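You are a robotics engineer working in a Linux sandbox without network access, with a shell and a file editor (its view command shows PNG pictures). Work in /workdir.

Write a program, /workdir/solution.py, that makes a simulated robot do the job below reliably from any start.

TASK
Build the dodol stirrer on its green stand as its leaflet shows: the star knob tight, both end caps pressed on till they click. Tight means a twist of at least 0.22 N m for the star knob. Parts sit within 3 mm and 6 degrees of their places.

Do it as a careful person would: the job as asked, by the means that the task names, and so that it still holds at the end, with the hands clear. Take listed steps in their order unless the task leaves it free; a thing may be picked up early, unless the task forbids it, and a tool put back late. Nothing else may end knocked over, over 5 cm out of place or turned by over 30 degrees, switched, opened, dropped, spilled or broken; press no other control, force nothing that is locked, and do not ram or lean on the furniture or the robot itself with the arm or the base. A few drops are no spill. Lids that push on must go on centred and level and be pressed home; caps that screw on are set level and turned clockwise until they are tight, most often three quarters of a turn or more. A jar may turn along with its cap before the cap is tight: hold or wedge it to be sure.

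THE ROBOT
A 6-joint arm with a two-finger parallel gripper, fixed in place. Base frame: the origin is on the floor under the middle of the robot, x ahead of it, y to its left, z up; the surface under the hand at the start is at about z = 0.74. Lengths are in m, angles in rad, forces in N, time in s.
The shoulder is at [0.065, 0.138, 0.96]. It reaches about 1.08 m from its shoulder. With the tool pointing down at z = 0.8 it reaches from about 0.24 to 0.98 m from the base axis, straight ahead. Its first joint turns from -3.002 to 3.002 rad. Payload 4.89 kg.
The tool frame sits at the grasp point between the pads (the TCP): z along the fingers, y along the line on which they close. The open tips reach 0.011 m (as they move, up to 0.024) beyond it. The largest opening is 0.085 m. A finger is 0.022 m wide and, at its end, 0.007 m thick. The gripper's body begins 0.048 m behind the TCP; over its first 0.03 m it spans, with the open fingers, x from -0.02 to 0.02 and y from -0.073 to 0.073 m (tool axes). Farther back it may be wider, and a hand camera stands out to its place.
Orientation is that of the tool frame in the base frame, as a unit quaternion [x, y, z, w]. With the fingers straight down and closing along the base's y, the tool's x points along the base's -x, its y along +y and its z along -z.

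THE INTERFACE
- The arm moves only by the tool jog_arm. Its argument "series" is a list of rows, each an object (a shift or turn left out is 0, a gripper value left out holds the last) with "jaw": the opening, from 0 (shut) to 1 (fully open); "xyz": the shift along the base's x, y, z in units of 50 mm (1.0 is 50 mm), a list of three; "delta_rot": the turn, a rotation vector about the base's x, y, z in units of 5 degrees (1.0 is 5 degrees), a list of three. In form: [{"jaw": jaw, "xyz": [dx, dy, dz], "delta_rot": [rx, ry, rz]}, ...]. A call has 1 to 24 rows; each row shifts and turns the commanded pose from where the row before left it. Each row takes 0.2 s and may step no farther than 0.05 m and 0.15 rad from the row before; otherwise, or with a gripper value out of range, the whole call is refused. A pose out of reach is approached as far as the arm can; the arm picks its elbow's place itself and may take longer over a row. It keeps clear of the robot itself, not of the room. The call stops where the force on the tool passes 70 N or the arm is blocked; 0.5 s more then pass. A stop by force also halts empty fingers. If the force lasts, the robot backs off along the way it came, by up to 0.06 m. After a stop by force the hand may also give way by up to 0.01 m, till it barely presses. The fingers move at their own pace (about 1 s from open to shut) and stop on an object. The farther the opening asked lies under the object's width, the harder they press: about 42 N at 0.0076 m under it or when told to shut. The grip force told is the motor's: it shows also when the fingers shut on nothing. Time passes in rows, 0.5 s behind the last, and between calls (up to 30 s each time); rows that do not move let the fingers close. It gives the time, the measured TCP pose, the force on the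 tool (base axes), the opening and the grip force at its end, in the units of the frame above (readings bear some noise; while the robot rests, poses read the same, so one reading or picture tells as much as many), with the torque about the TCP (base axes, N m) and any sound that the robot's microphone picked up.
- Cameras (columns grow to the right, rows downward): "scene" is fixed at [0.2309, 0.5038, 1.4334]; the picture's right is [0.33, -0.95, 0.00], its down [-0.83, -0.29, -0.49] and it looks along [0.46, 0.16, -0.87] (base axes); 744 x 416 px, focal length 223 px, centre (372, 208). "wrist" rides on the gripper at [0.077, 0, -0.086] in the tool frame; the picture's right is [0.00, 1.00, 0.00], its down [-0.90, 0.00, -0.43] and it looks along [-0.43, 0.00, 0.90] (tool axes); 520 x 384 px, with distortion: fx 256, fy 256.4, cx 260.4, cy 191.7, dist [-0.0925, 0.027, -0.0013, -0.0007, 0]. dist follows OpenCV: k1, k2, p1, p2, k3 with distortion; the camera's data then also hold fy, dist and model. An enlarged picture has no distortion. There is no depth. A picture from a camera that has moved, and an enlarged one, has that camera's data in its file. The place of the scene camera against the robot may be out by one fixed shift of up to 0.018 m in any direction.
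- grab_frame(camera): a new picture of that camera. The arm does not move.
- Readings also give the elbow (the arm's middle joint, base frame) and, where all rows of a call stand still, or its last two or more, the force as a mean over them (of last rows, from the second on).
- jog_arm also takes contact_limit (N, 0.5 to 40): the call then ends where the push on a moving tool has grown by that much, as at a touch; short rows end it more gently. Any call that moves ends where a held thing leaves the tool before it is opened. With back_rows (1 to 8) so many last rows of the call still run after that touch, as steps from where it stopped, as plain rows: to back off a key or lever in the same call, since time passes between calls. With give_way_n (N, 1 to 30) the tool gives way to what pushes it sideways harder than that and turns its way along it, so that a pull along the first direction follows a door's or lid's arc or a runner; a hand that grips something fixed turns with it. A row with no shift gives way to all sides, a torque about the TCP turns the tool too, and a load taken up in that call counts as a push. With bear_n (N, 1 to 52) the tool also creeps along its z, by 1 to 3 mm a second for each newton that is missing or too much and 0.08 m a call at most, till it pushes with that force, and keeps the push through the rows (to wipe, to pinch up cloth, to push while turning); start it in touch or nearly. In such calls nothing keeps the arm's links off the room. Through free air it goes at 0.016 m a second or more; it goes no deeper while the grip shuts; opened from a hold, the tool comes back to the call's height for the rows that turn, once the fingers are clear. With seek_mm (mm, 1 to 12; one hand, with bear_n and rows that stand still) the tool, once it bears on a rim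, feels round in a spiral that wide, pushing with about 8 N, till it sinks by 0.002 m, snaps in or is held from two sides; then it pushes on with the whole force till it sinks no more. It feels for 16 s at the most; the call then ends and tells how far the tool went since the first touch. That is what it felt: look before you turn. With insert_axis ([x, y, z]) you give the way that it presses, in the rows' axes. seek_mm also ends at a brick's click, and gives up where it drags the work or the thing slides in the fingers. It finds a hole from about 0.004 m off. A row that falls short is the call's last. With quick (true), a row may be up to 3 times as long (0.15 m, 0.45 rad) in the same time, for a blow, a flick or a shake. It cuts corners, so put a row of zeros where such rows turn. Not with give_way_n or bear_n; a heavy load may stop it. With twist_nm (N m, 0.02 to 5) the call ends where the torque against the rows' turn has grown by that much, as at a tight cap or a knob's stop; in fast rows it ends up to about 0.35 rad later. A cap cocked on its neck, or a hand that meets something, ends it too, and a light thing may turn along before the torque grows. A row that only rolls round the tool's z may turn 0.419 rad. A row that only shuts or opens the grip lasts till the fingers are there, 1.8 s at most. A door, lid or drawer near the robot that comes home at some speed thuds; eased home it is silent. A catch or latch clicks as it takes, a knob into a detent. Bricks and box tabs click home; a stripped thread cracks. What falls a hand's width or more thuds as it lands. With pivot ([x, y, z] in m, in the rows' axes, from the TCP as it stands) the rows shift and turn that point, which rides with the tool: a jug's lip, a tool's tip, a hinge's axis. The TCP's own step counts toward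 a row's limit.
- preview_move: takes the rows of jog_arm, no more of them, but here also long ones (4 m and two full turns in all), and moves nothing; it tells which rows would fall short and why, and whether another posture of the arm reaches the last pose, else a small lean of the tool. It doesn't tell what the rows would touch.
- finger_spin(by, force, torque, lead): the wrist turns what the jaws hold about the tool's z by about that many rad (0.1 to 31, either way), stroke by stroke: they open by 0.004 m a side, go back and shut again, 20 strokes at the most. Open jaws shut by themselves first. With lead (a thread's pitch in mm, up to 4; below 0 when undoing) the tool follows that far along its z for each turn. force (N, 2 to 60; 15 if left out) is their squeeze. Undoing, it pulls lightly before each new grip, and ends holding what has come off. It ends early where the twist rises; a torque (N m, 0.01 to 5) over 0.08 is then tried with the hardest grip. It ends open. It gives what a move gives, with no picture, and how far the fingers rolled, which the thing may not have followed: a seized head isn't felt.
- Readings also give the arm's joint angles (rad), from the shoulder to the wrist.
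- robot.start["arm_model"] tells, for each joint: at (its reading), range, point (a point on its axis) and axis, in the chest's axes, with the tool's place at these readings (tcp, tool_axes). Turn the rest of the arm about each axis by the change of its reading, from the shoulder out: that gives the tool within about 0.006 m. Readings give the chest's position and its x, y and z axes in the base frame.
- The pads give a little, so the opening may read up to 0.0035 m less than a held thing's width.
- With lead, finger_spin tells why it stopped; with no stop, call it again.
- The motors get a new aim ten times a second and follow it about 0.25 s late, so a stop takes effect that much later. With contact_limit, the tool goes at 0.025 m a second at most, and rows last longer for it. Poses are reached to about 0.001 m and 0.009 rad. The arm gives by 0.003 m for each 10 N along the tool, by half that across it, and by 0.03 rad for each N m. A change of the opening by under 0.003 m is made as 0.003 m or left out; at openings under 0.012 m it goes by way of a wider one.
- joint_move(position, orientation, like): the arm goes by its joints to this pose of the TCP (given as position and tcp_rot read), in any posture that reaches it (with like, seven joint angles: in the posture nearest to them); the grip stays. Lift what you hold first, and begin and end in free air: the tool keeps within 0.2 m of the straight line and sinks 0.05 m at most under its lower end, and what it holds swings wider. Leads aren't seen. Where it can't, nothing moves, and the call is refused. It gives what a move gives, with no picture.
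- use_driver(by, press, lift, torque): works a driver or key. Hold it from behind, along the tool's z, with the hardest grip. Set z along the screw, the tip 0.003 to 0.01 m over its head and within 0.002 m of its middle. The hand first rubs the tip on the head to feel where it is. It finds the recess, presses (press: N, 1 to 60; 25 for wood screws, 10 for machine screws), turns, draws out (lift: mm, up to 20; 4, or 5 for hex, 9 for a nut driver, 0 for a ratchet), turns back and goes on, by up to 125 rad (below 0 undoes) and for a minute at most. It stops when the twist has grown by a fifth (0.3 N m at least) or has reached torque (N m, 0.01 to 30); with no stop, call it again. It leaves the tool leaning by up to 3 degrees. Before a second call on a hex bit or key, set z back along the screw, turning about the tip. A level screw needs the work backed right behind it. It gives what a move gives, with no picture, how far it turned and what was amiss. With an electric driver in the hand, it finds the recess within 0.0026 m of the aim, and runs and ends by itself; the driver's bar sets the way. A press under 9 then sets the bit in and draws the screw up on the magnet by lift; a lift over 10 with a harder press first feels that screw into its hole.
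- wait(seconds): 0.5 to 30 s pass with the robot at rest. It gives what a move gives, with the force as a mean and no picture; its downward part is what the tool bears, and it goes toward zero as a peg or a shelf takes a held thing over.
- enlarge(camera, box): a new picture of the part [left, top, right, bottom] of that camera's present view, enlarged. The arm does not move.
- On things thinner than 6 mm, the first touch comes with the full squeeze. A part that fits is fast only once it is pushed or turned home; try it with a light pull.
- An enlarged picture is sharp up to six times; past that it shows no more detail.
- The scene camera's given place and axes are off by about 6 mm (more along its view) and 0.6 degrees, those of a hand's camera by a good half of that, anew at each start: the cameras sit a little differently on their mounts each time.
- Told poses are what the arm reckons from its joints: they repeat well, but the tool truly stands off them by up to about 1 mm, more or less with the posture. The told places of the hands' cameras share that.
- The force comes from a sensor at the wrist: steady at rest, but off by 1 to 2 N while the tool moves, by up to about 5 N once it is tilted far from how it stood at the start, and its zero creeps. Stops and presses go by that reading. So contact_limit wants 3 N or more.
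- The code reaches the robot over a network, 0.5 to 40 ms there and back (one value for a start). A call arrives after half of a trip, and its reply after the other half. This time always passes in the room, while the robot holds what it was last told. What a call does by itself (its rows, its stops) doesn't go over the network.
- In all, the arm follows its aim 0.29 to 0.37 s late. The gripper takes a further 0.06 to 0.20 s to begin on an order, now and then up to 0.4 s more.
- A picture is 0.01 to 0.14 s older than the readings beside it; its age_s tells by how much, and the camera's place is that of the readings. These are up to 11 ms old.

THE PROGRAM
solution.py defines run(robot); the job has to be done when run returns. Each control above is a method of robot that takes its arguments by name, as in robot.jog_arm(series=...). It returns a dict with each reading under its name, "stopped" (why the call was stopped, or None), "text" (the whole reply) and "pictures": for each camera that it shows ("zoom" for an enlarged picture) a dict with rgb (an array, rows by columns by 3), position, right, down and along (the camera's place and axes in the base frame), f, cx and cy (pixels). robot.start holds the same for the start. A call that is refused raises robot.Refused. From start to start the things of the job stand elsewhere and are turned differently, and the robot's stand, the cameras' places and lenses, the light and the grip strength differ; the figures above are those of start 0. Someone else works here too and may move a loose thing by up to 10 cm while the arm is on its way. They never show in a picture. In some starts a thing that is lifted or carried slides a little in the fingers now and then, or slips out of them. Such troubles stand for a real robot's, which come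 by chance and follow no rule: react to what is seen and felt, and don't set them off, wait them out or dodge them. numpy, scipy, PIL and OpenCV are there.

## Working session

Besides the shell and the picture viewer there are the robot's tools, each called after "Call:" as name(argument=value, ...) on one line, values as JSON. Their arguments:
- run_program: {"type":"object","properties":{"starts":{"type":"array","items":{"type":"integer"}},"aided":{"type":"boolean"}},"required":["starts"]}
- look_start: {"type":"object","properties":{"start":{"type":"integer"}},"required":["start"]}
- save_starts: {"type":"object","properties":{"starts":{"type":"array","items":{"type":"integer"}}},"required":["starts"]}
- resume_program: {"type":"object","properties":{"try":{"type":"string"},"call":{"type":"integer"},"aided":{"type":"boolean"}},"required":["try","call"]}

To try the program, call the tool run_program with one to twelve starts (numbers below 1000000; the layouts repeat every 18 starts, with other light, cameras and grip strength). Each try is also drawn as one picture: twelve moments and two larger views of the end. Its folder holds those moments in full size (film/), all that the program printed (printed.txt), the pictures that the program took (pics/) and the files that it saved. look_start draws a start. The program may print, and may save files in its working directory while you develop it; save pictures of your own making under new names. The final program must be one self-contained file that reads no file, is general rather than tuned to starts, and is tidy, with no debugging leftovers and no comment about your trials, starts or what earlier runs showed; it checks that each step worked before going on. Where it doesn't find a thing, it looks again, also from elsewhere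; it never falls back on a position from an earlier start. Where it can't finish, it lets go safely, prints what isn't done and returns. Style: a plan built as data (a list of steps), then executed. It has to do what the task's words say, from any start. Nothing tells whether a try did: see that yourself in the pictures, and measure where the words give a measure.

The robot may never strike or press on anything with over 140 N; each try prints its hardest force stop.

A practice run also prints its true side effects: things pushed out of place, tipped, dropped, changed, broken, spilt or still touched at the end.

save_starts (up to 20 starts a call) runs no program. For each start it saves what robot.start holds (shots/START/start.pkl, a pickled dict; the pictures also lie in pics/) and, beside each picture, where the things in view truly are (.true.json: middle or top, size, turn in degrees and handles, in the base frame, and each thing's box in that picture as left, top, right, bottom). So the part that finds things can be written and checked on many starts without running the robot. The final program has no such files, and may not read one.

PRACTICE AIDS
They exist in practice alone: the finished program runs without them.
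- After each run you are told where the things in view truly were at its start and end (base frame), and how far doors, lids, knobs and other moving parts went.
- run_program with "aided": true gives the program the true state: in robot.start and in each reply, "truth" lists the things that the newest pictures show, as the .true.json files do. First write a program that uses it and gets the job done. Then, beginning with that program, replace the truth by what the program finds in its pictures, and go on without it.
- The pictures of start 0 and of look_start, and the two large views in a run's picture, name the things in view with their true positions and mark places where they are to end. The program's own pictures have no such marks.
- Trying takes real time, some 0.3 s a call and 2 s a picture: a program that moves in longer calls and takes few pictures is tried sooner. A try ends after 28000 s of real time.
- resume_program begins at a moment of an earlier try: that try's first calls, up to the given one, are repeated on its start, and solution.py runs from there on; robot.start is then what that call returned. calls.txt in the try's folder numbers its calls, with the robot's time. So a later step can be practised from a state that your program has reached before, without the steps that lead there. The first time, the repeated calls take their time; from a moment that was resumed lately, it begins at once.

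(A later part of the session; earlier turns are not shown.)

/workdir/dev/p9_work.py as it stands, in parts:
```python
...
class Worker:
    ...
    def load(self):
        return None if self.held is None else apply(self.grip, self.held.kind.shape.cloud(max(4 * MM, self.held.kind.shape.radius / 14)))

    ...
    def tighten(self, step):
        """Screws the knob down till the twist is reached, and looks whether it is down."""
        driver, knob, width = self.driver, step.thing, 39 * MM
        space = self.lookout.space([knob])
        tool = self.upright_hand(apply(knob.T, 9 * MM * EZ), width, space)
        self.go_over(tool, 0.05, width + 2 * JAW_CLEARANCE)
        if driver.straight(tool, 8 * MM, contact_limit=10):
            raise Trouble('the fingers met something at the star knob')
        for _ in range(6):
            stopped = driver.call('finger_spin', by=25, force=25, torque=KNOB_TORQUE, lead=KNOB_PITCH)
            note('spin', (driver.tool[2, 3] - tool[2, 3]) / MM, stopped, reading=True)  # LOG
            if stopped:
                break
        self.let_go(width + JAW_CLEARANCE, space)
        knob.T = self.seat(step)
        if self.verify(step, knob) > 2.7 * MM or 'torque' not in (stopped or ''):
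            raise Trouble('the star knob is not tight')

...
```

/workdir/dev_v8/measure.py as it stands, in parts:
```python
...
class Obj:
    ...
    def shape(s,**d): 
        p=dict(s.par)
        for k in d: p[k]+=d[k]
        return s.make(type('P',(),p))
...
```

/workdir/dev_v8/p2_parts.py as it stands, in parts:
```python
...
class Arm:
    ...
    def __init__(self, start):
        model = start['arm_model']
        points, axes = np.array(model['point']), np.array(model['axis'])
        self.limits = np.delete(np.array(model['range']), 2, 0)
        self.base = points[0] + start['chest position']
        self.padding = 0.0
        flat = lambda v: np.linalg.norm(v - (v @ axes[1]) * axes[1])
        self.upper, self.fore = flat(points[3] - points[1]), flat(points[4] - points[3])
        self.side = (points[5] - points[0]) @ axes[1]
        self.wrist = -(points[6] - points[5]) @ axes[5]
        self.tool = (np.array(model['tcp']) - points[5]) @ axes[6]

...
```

View /workdir/tmp/s.png

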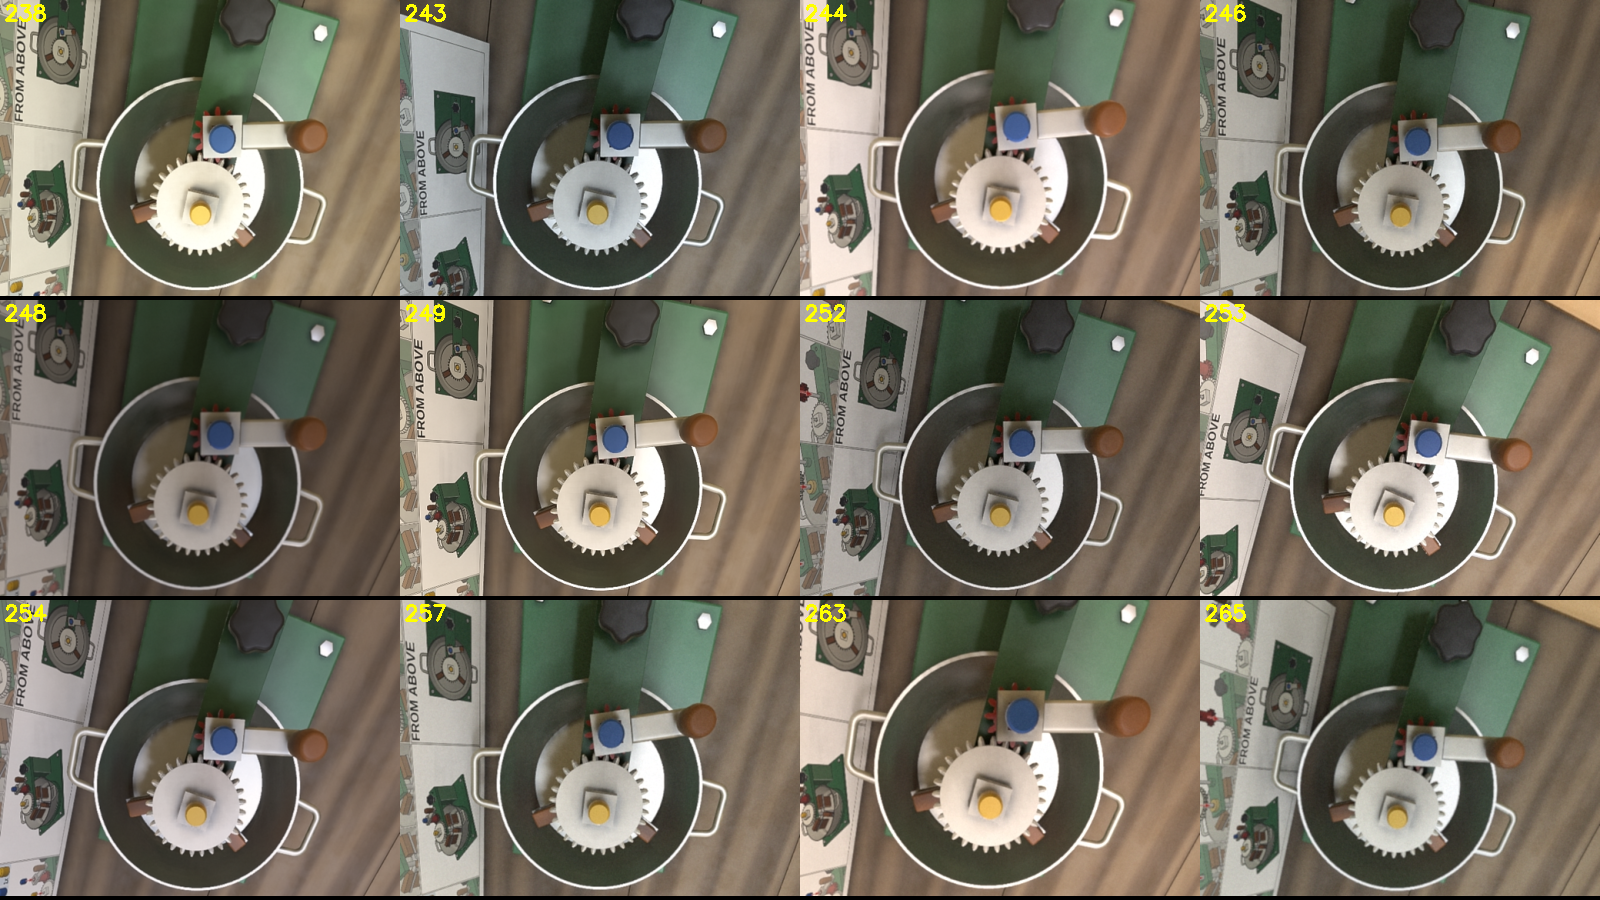

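```bash
cd /workdir; cat > /tmp/chk.py <<'E'
import glob,json,cv2,numpy as np
centre={238:(.457,.647),243:(.455,.647),244:(.456,.576),246:(.457,.576),248:(.456,.647),249:(.527,.648),252:(.42,.611),253:(.35,.682),254:(.386,.646),257:(.679,.085),263:(.457,.718),265:(.421,.683)}
def tile(f,label,w=266,h=200):
    im=cv2.imread(f); s=min(w/im.shape[1],h/im.shape[0]); im=cv2.resize(im,None,fx=s,fy=s,interpolation=cv2.INTER_AREA)
    c=np.zeros((h,w,3),np.uint8); c[:im.shape[0],:im.shape[1]]=im
    cv2.putText(c,label,(4,16),0,0.5,(0,255,255),2); return c
def sees(f,p):
    j=json.load(open(f[:-3]+'json')); v=np.array(p)-j['position']; z=v@j['along']
    u=j['f']*(v@j['right'])/z+j['cx'],j['f']*(v@j['down'])/z+j['cy']
    return 0<z<0.3 and 0<u[0]<520 and 0<u[1]<384
A,B,C=[],[],[]
for d in sorted(glob.glob('runs/02[89]_*')):
    n=int(d[-3:]); calls=[l.split() for l in open(d+'/calls.txt') if l[0].isdigit()]
    pics=sorted(glob.glob(d+'/pics/*_zoom.png'),key=lambda f:int(f.split('/')[-1].split('_')[0]))
    en=[i for i,c in enumerate(calls) if c[3]=='enlarge']
    spins=[i for i,c in enumerate(calls) if c[3]=='finger_spin']
    groups=[]
    for i in en:
        if groups and groups[-1][-1]==i-1: groups[-1].append(i)
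        else: groups.append([i])
    big=[g for g in groups if len(g)>=4]; surveys=[]
    for g in big:
        t=float(calls[g[0]][1])
        if surveys and t-surveys[-1][1]<25: surveys[-1][1]=t
        else: surveys.append([t,t,g[0]])
    print(n,len(en),len(pics),'spins',len(spins),'surveys',[(int(a),int(b)) for a,b,_ in surveys])
    if len(en)!=len(pics): continue
    pic=dict(zip(en,pics)); p=(*centre[n],0.868)
    after=[i for i in en if i>spins[-1]][1:]; seen=[sees(pic[i],p) for i in after]
    k=seen.index(True)
    while seen[k+1] and float(calls[after[k+1]][1])-float(calls[after[k]][1])<14: k+=1
    A.append(tile(pic[after[k]],f'{n} {calls[after[k]][1]}'))
    before=[i for i in en if i<spins[0] and sees(pic[i],(*centre[n],0.81))]
    runs=[[before[0]]]
    for i in before[1:]:
        if en.index(i)==en.index(runs[-1][-1])+1: runs[-1].append(i)
        else: runs.append([i])
    for a,b,i0 in surveys[1:]:
        for i in [i for i in en if i<i0][-3:]: C.append(tile(pic[i],f'{n} {calls[i][1]}'))
for name,ims in (('a',A),('c',C)):
    while len(ims)%6: ims.append(np.zeros((200,266,3),np.uint8))
    if ims: cv2.imwrite(f'tmp/{name}.png',np.vstack([np.hstack(ims[i:i+6]) for i in range(0,len(ims),6)]))
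E
python /tmp/chk.py
```

```text
238 151 151 spins 3 surveys [(3, 11)]
243 177 177 spins 3 surveys [(2, 10)]
244 264 264 spins 3 surveys [(2, 10), (490, 499), (610, 618)]
246 281 281 spins 3 surveys [(2, 10), (175, 183), (329, 338), (846, 854)]
248 213 213 spins 3 surveys [(2, 11), (178, 186)]
249 288 288 spins 3 surveys [(2, 10), (299, 307), (335, 343), (479, 487)]
252 205 205 spins 3 surveys [(2, 12), (676, 685)]
253 236 236 spins 3 surveys [(3, 10), (647, 655), (739, 747)]
254 187 187 spins 3 surveys [(3, 12)]
257 278 278 spins 3 surveys [(2, 11), (108, 118), (265, 274), (901, 908)]
263 255 255 spins 3 surveys [(3, 10), (172, 179), (488, 495)]
265 172 172 spins 3 surveys [(3, 11)]
```

View /workdir/tmp/a.png

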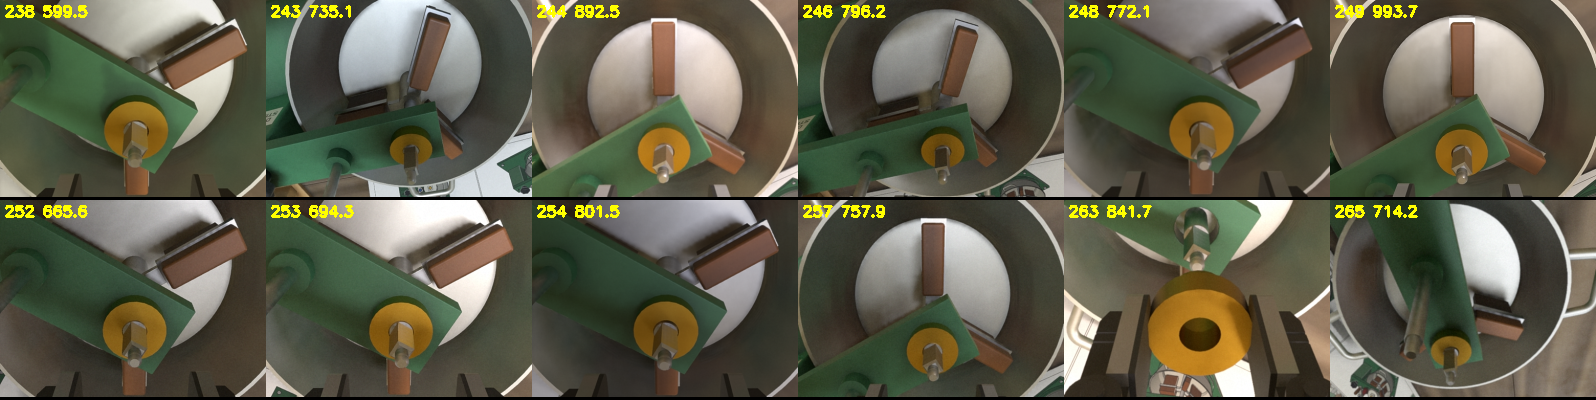

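View /workdir/tmp/c.png

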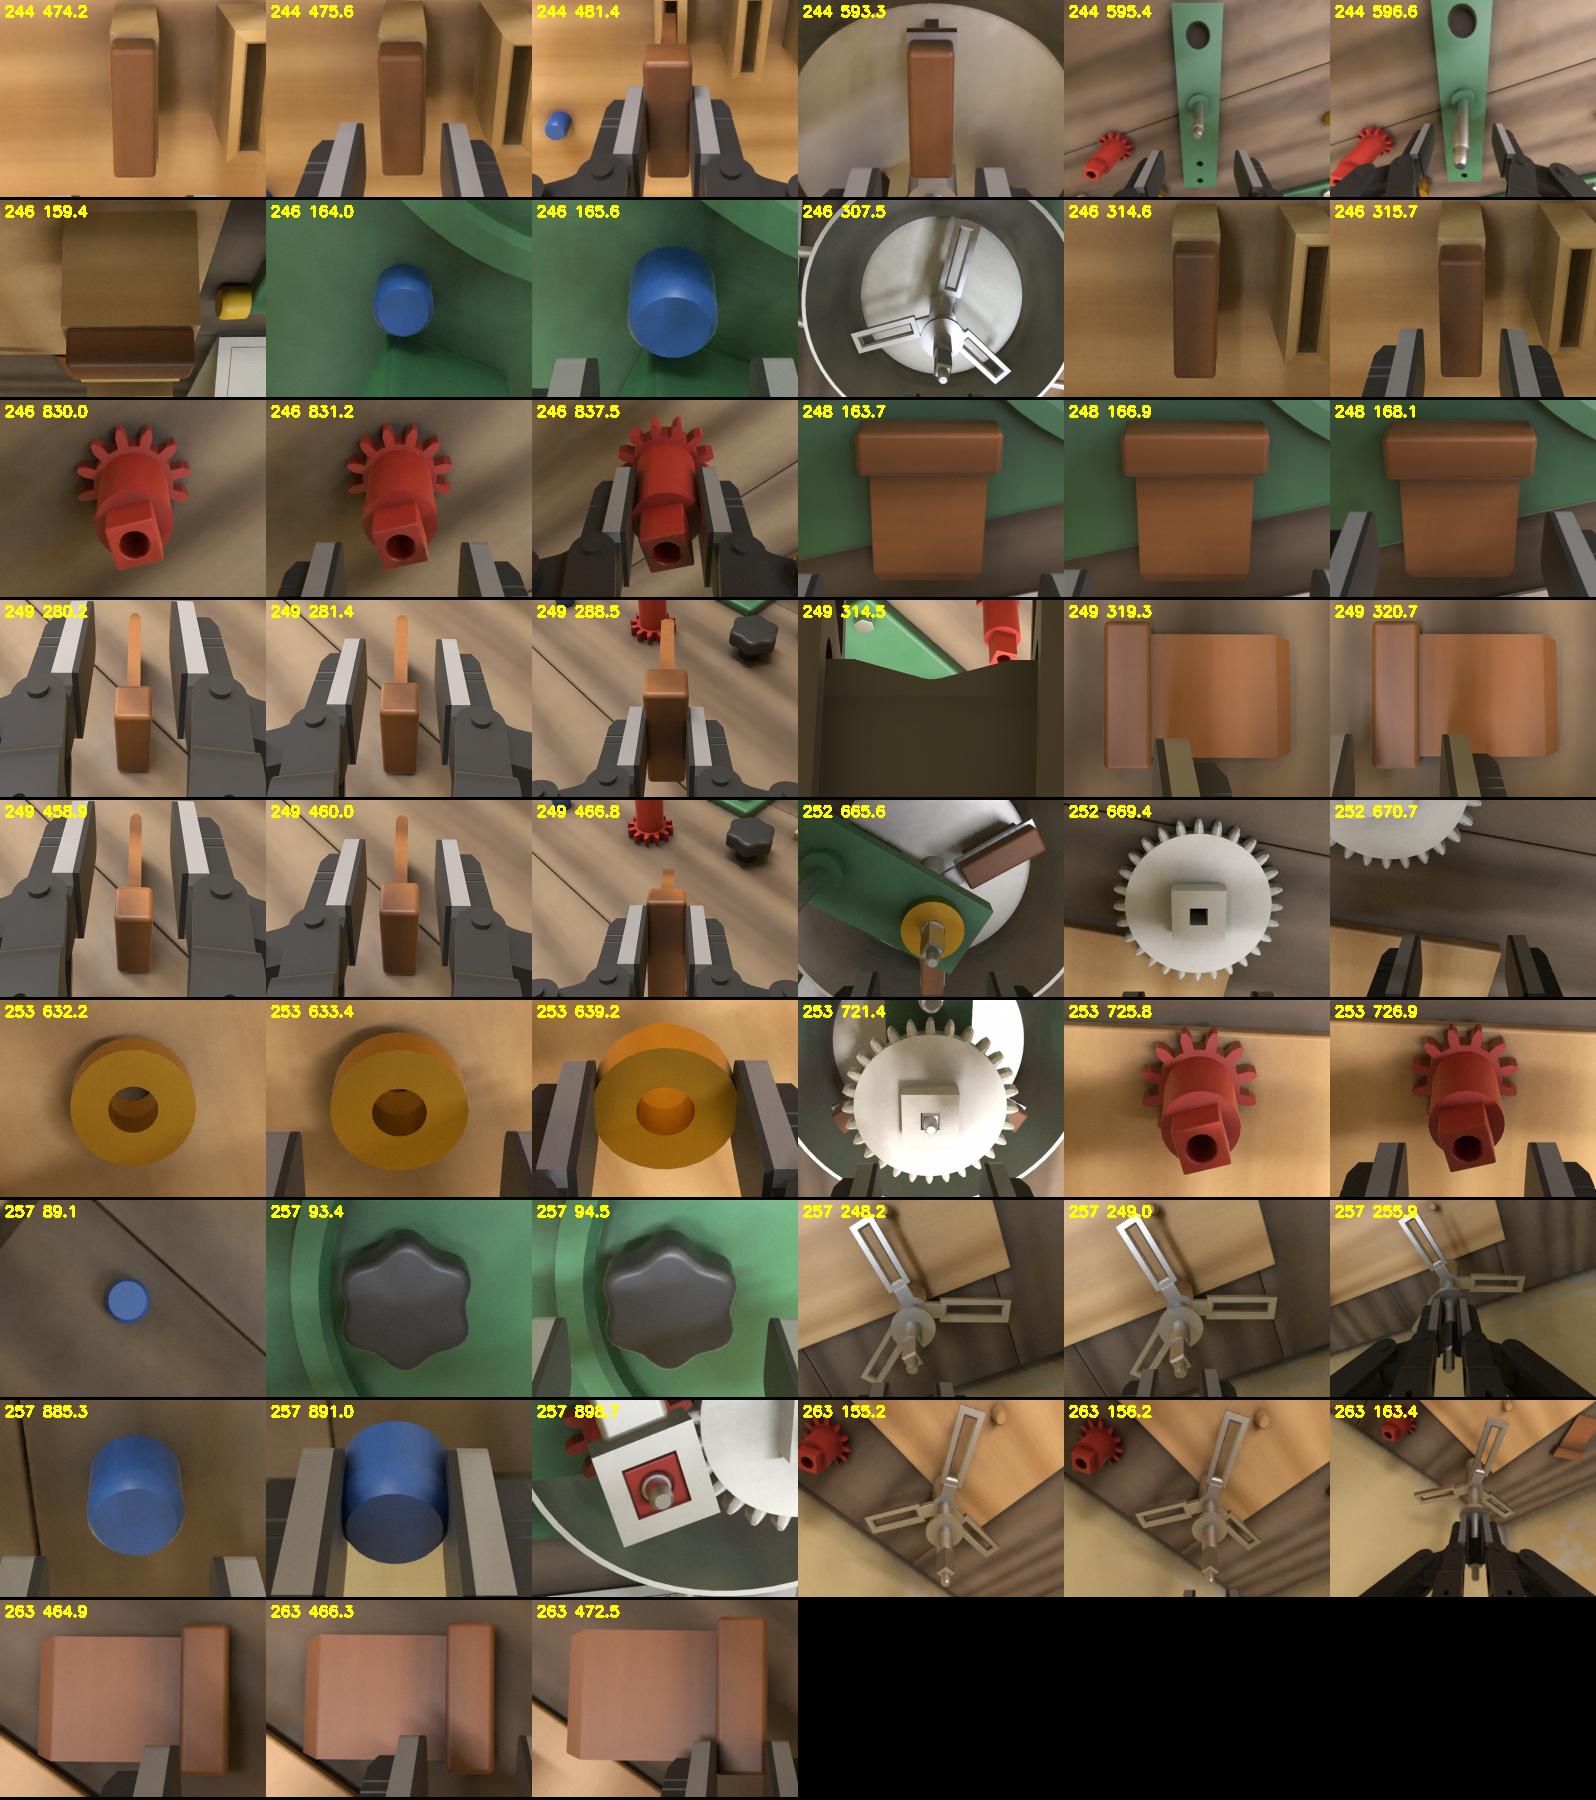

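```bash
cd /workdir; cat >> /tmp/chk.py <<'E'
print('----')
B,C=[],[]
for d in sorted(glob.glob('runs/02[89]_*')):
    n=int(d[-3:]); calls=[l.split() for l in open(d+'/calls.txt') if l[0].isdigit()]
    pics=sorted(glob.glob(d+'/pics/*_zoom.png'),key=lambda f:int(f.split('/')[-1].split('_')[0]))
    en=[i for i,c in enumerate(calls) if c[3]=='enlarge']; pic=dict(zip(en,pics)); T=lambda i:float(calls[i][1])
    spins=[i for i,c in enumerate(calls) if c[3]=='finger_spin']
    groups=[]
    for i in en:
        if groups and groups[-1][-1]==i-1: groups[-1].append(i)
        else: groups.append([i])
    surveys=[]
    for g in [g for g in groups if len(g)>=4]:
        if surveys and T(g[0])-T(surveys[-1][1])<25: surveys[-1][1]=g[-1]
        else: surveys.append([g[0],g[-1]])
    def ground(i):
        j=json.load(open(pic[i][:-3]+'json')); r=np.array(j['along'])*j['f']+np.array(j['right'])*(260-j['cx'])+np.array(j['down'])*(192-j['cy'])
        p=np.array(j['position']); return (p+r*(0.755-p[2])/r[2])[:2].round(2)
    for a,b in surveys[1:]:
        nxt=[i for i in en if i>b][:3]
        for i in (nxt[0],nxt[2]): C.append(tile(pic[i],f'{n} {calls[i][1]} {ground(i)}'))
    hit=[i for i in en if i<spins[0] and sees(pic[i],(*centre[n],0.80))]
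    cand=[i for i in hit if 200<T(i)]
    def brown(i):
        h=cv2.cvtColor(cv2.imread(pic[i]),cv2.COLOR_BGR2HSV)
        return ((h[...,0]>35)&(h[...,0]<95)&(h[...,1]>60)).mean()
    first=next(i for i in cand if T(i)>T(spins[0])-110 and brown(i)>0.12)
    B.append(tile(pic[first],f'{n} {calls[first][1]}'))
    if n==263:
        extra=[tile(pic[i],f'{n} {calls[i][1]}') for i in en if 841<T(i)<900][1:7]
B+=extra
for name,ims in (('a',B),('c',C)):
    while len(ims)%6: ims.append(np.zeros((200,266,3),np.uint8))
    cv2.imwrite(f'tmp/{name}.png',np.vstack([np.hstack(ims[i:i+6]) for i in range(0,len(ims),6)]))
E
python /tmp/chk.py | sed -n '/----/,$p'
```

```text
----Traceback (most recent call last):
  File "/tmp/chk.py", line 69, in <module>
    first=next(i for i in cand if T(i)>T(spins[0])-110 and brown(i)>0.12)
StopIteration
```

View /workdir/tmp/a.png

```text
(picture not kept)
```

View /workdir/tmp/c.png

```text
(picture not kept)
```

```bash
cd /workdir; python - <<'E'
s=open('/tmp/chk.py').read()
a=s.index("    hit=[i for i in en"); b=s.index("    if n==263")
s=s[:a]+'''    yaw=np.radians(-90 if n==257 else -45); P=np.r_[np.array(centre[n])+0.047*np.array([np.cos(yaw),np.sin(yaw)]),0.82]
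    def brown(i):
        if not sees(pic[i],P): return False
        j=json.load(open(pic[i][:-3]+'json')); v=P-j['position']; z=v@j['along']
        u,w=int(j['f']*(v@j['right'])/z+j['cx']),int(j['f']*(v@j['down'])/z+j['cy'])
        h=cv2.cvtColor(cv2.imread(pic[i]),cv2.COLOR_BGR2HSV)[w,u]
        return (h[0]<16 or h[0]>172) and h[1]>70 and 30<u<490 and 30<w<350
    ok=[i for i in en if i<spins[0] and T(i)>150 and brown(i)]
    if ok: B.append(tile(pic[ok[-1]],f'{n} {calls[ok[-1]][1]}'))
    else: print('none',n)
'''+s[b:]
open('/tmp/chk.py','w').write(s)
E
rm tmp/a.png tmp/c.png; python /tmp/chk.py | sed -n '/----/,$p' && python -c "
import cv2,numpy as np
im=np.vstack([cv2.imread('/workdir/tmp/a.png'),cv2.imread('/workdir/tmp/c.png')]); cv2.imwrite('/workdir/tmp/d.png',im); print(im.shape)"
```

```text
----
(1800, 1596, 3)
```

View /workdir/tmp/d.png

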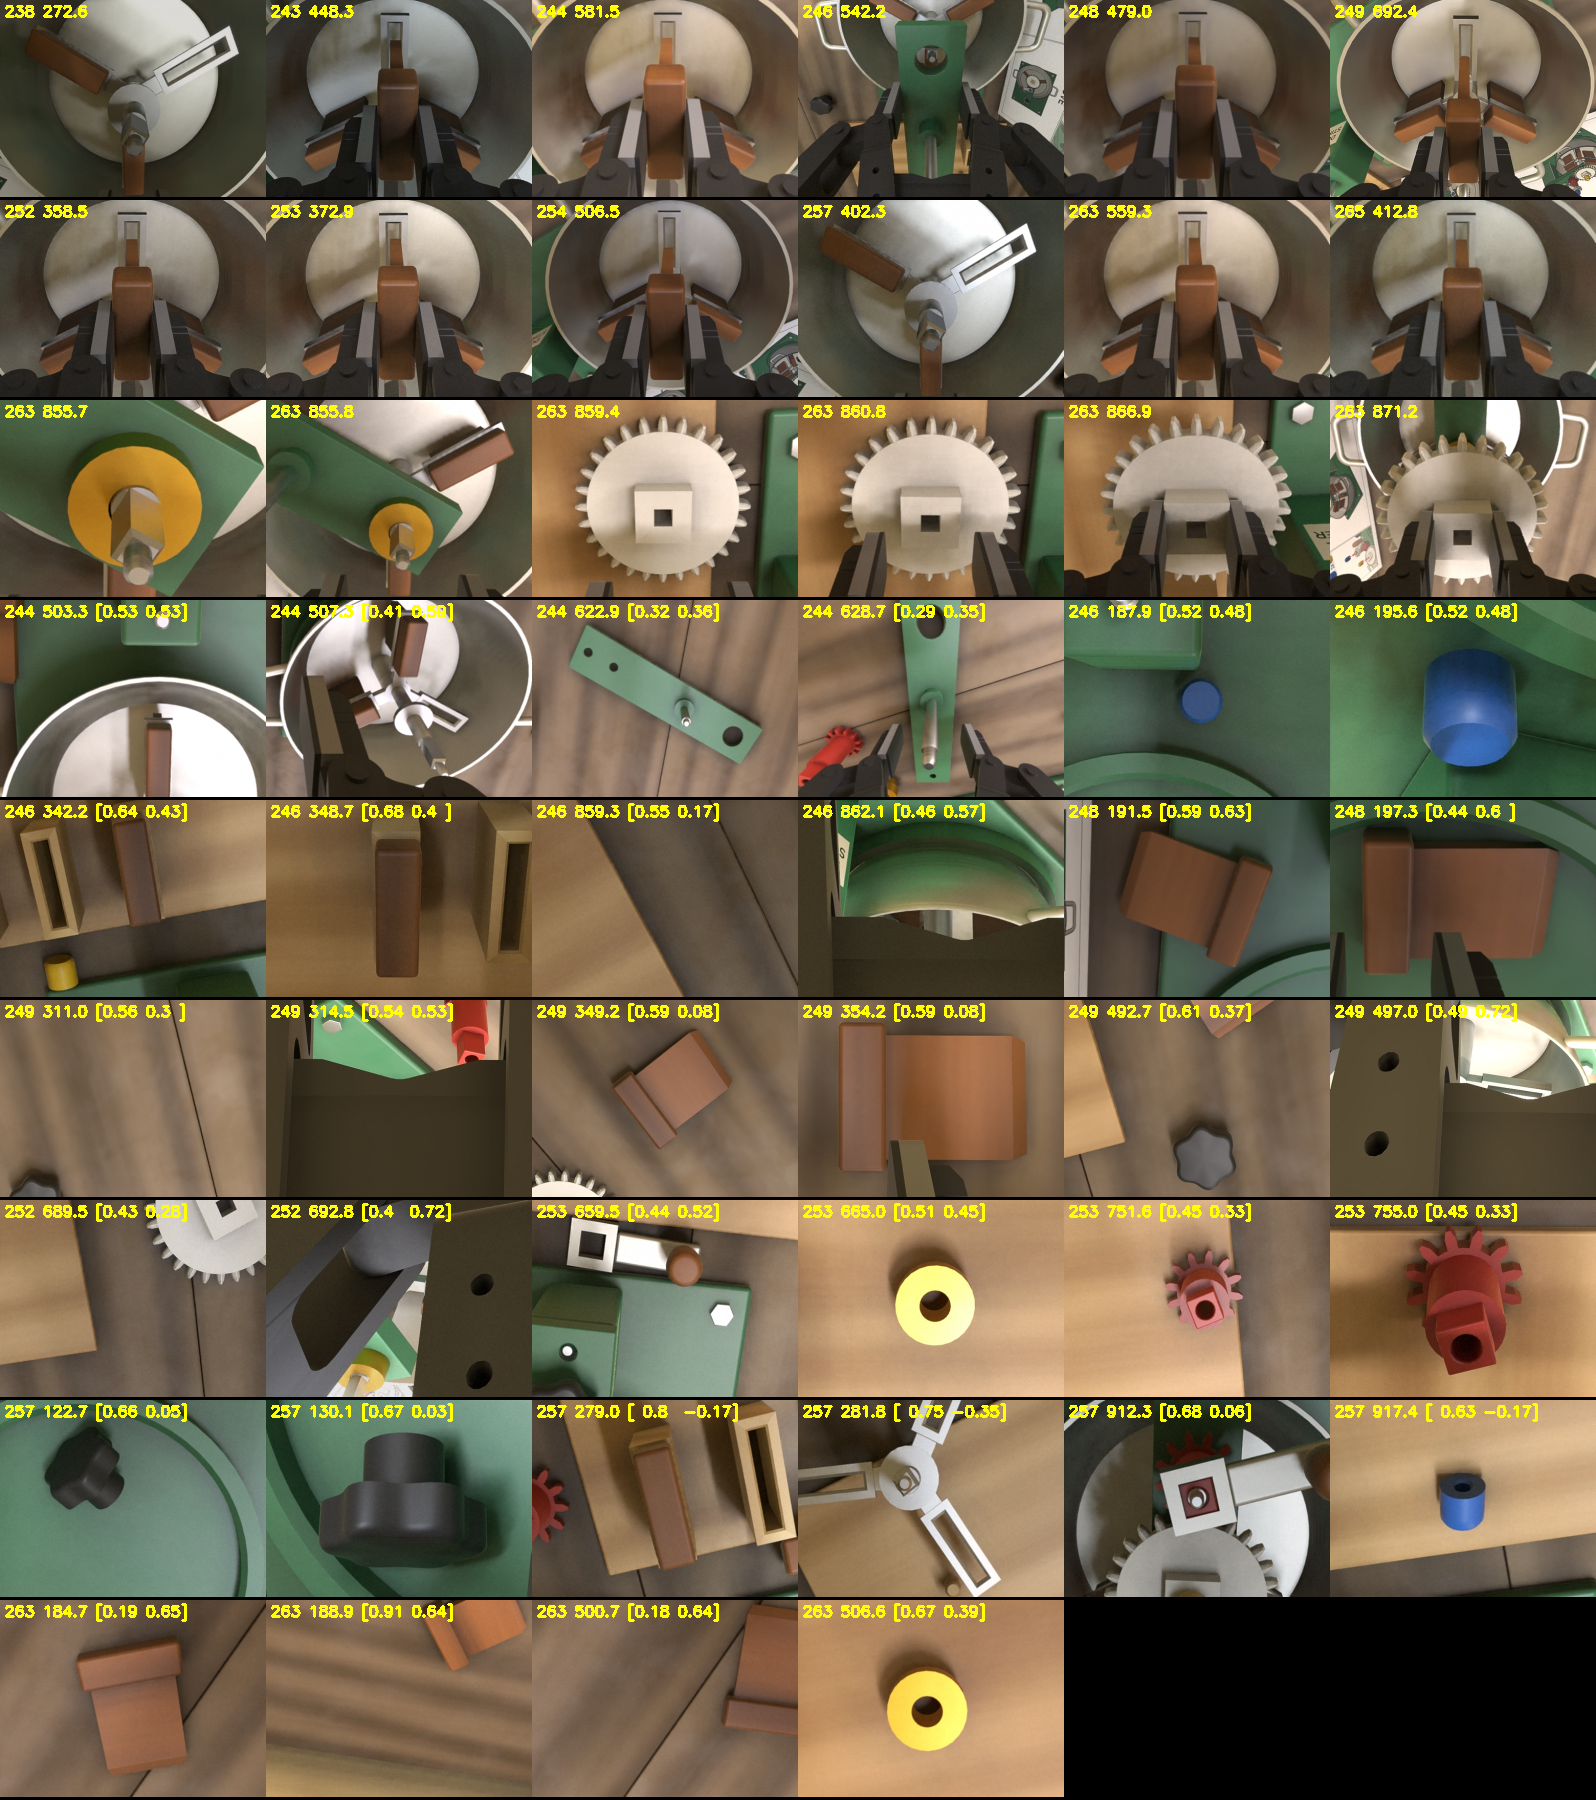

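```bash
cd /workdir; cmp solution.py dev_v8/solution_final_028.py && echo same; python dev/lint.py solution.py; grep -nE "#" solution.py | grep -v "# ----" | cut -c1-170; grep -niE "trial|start [0-9]|run [0-9]|earlier|debug|todo" solution.py; grep -n "print(" solution.py
```

```text
same
2725 lines
227:# Every frame has its origin on the underside, on the axis about which the thing is fitted, and z up.
696:# A colour is a set of ramps (weights, from, to) over red less green, green less blue and lightness, all against the table's.
944:WALL_GAP = 11   # mm between the table and the side wall; only the hand goes into it
999:        self.mishaps = []   # tool poses at which a grip has failed
1259:# A picture that shows nothing of what is looked for can also end a fit with one of Python's own errors.
1266:    GIVE = np.array([0.15, 0.15, 0.3]) * MM     # for each newton along the tool's axes
1834:# Points of the table to look at, in the stand's frame, each with the direction to look from; a round for each attempt.
2096:    parent: Kind            # what it goes on
2097:    seat: tuple             # its origin in the parent's frame
2098:    entry: float            # how far above its seat it first meets something
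2100:    follows: tuple = None   # (kind, ratio): it has to turn that much with another part
2101:    rests: float = 0.0      # how far above its seat it comes to rest before it is made fast
2102:    finish: str = None      # what is done with it once it is on
2126:# How far a pose may be off in turn about and shift along three axes: the tool's for a held thing, else the base's.
2722:        print(f'Stopped: {trouble}.')
2724:    print('Not done: ' + ', '.join(left) if left else 'The stirrer is built.')
```

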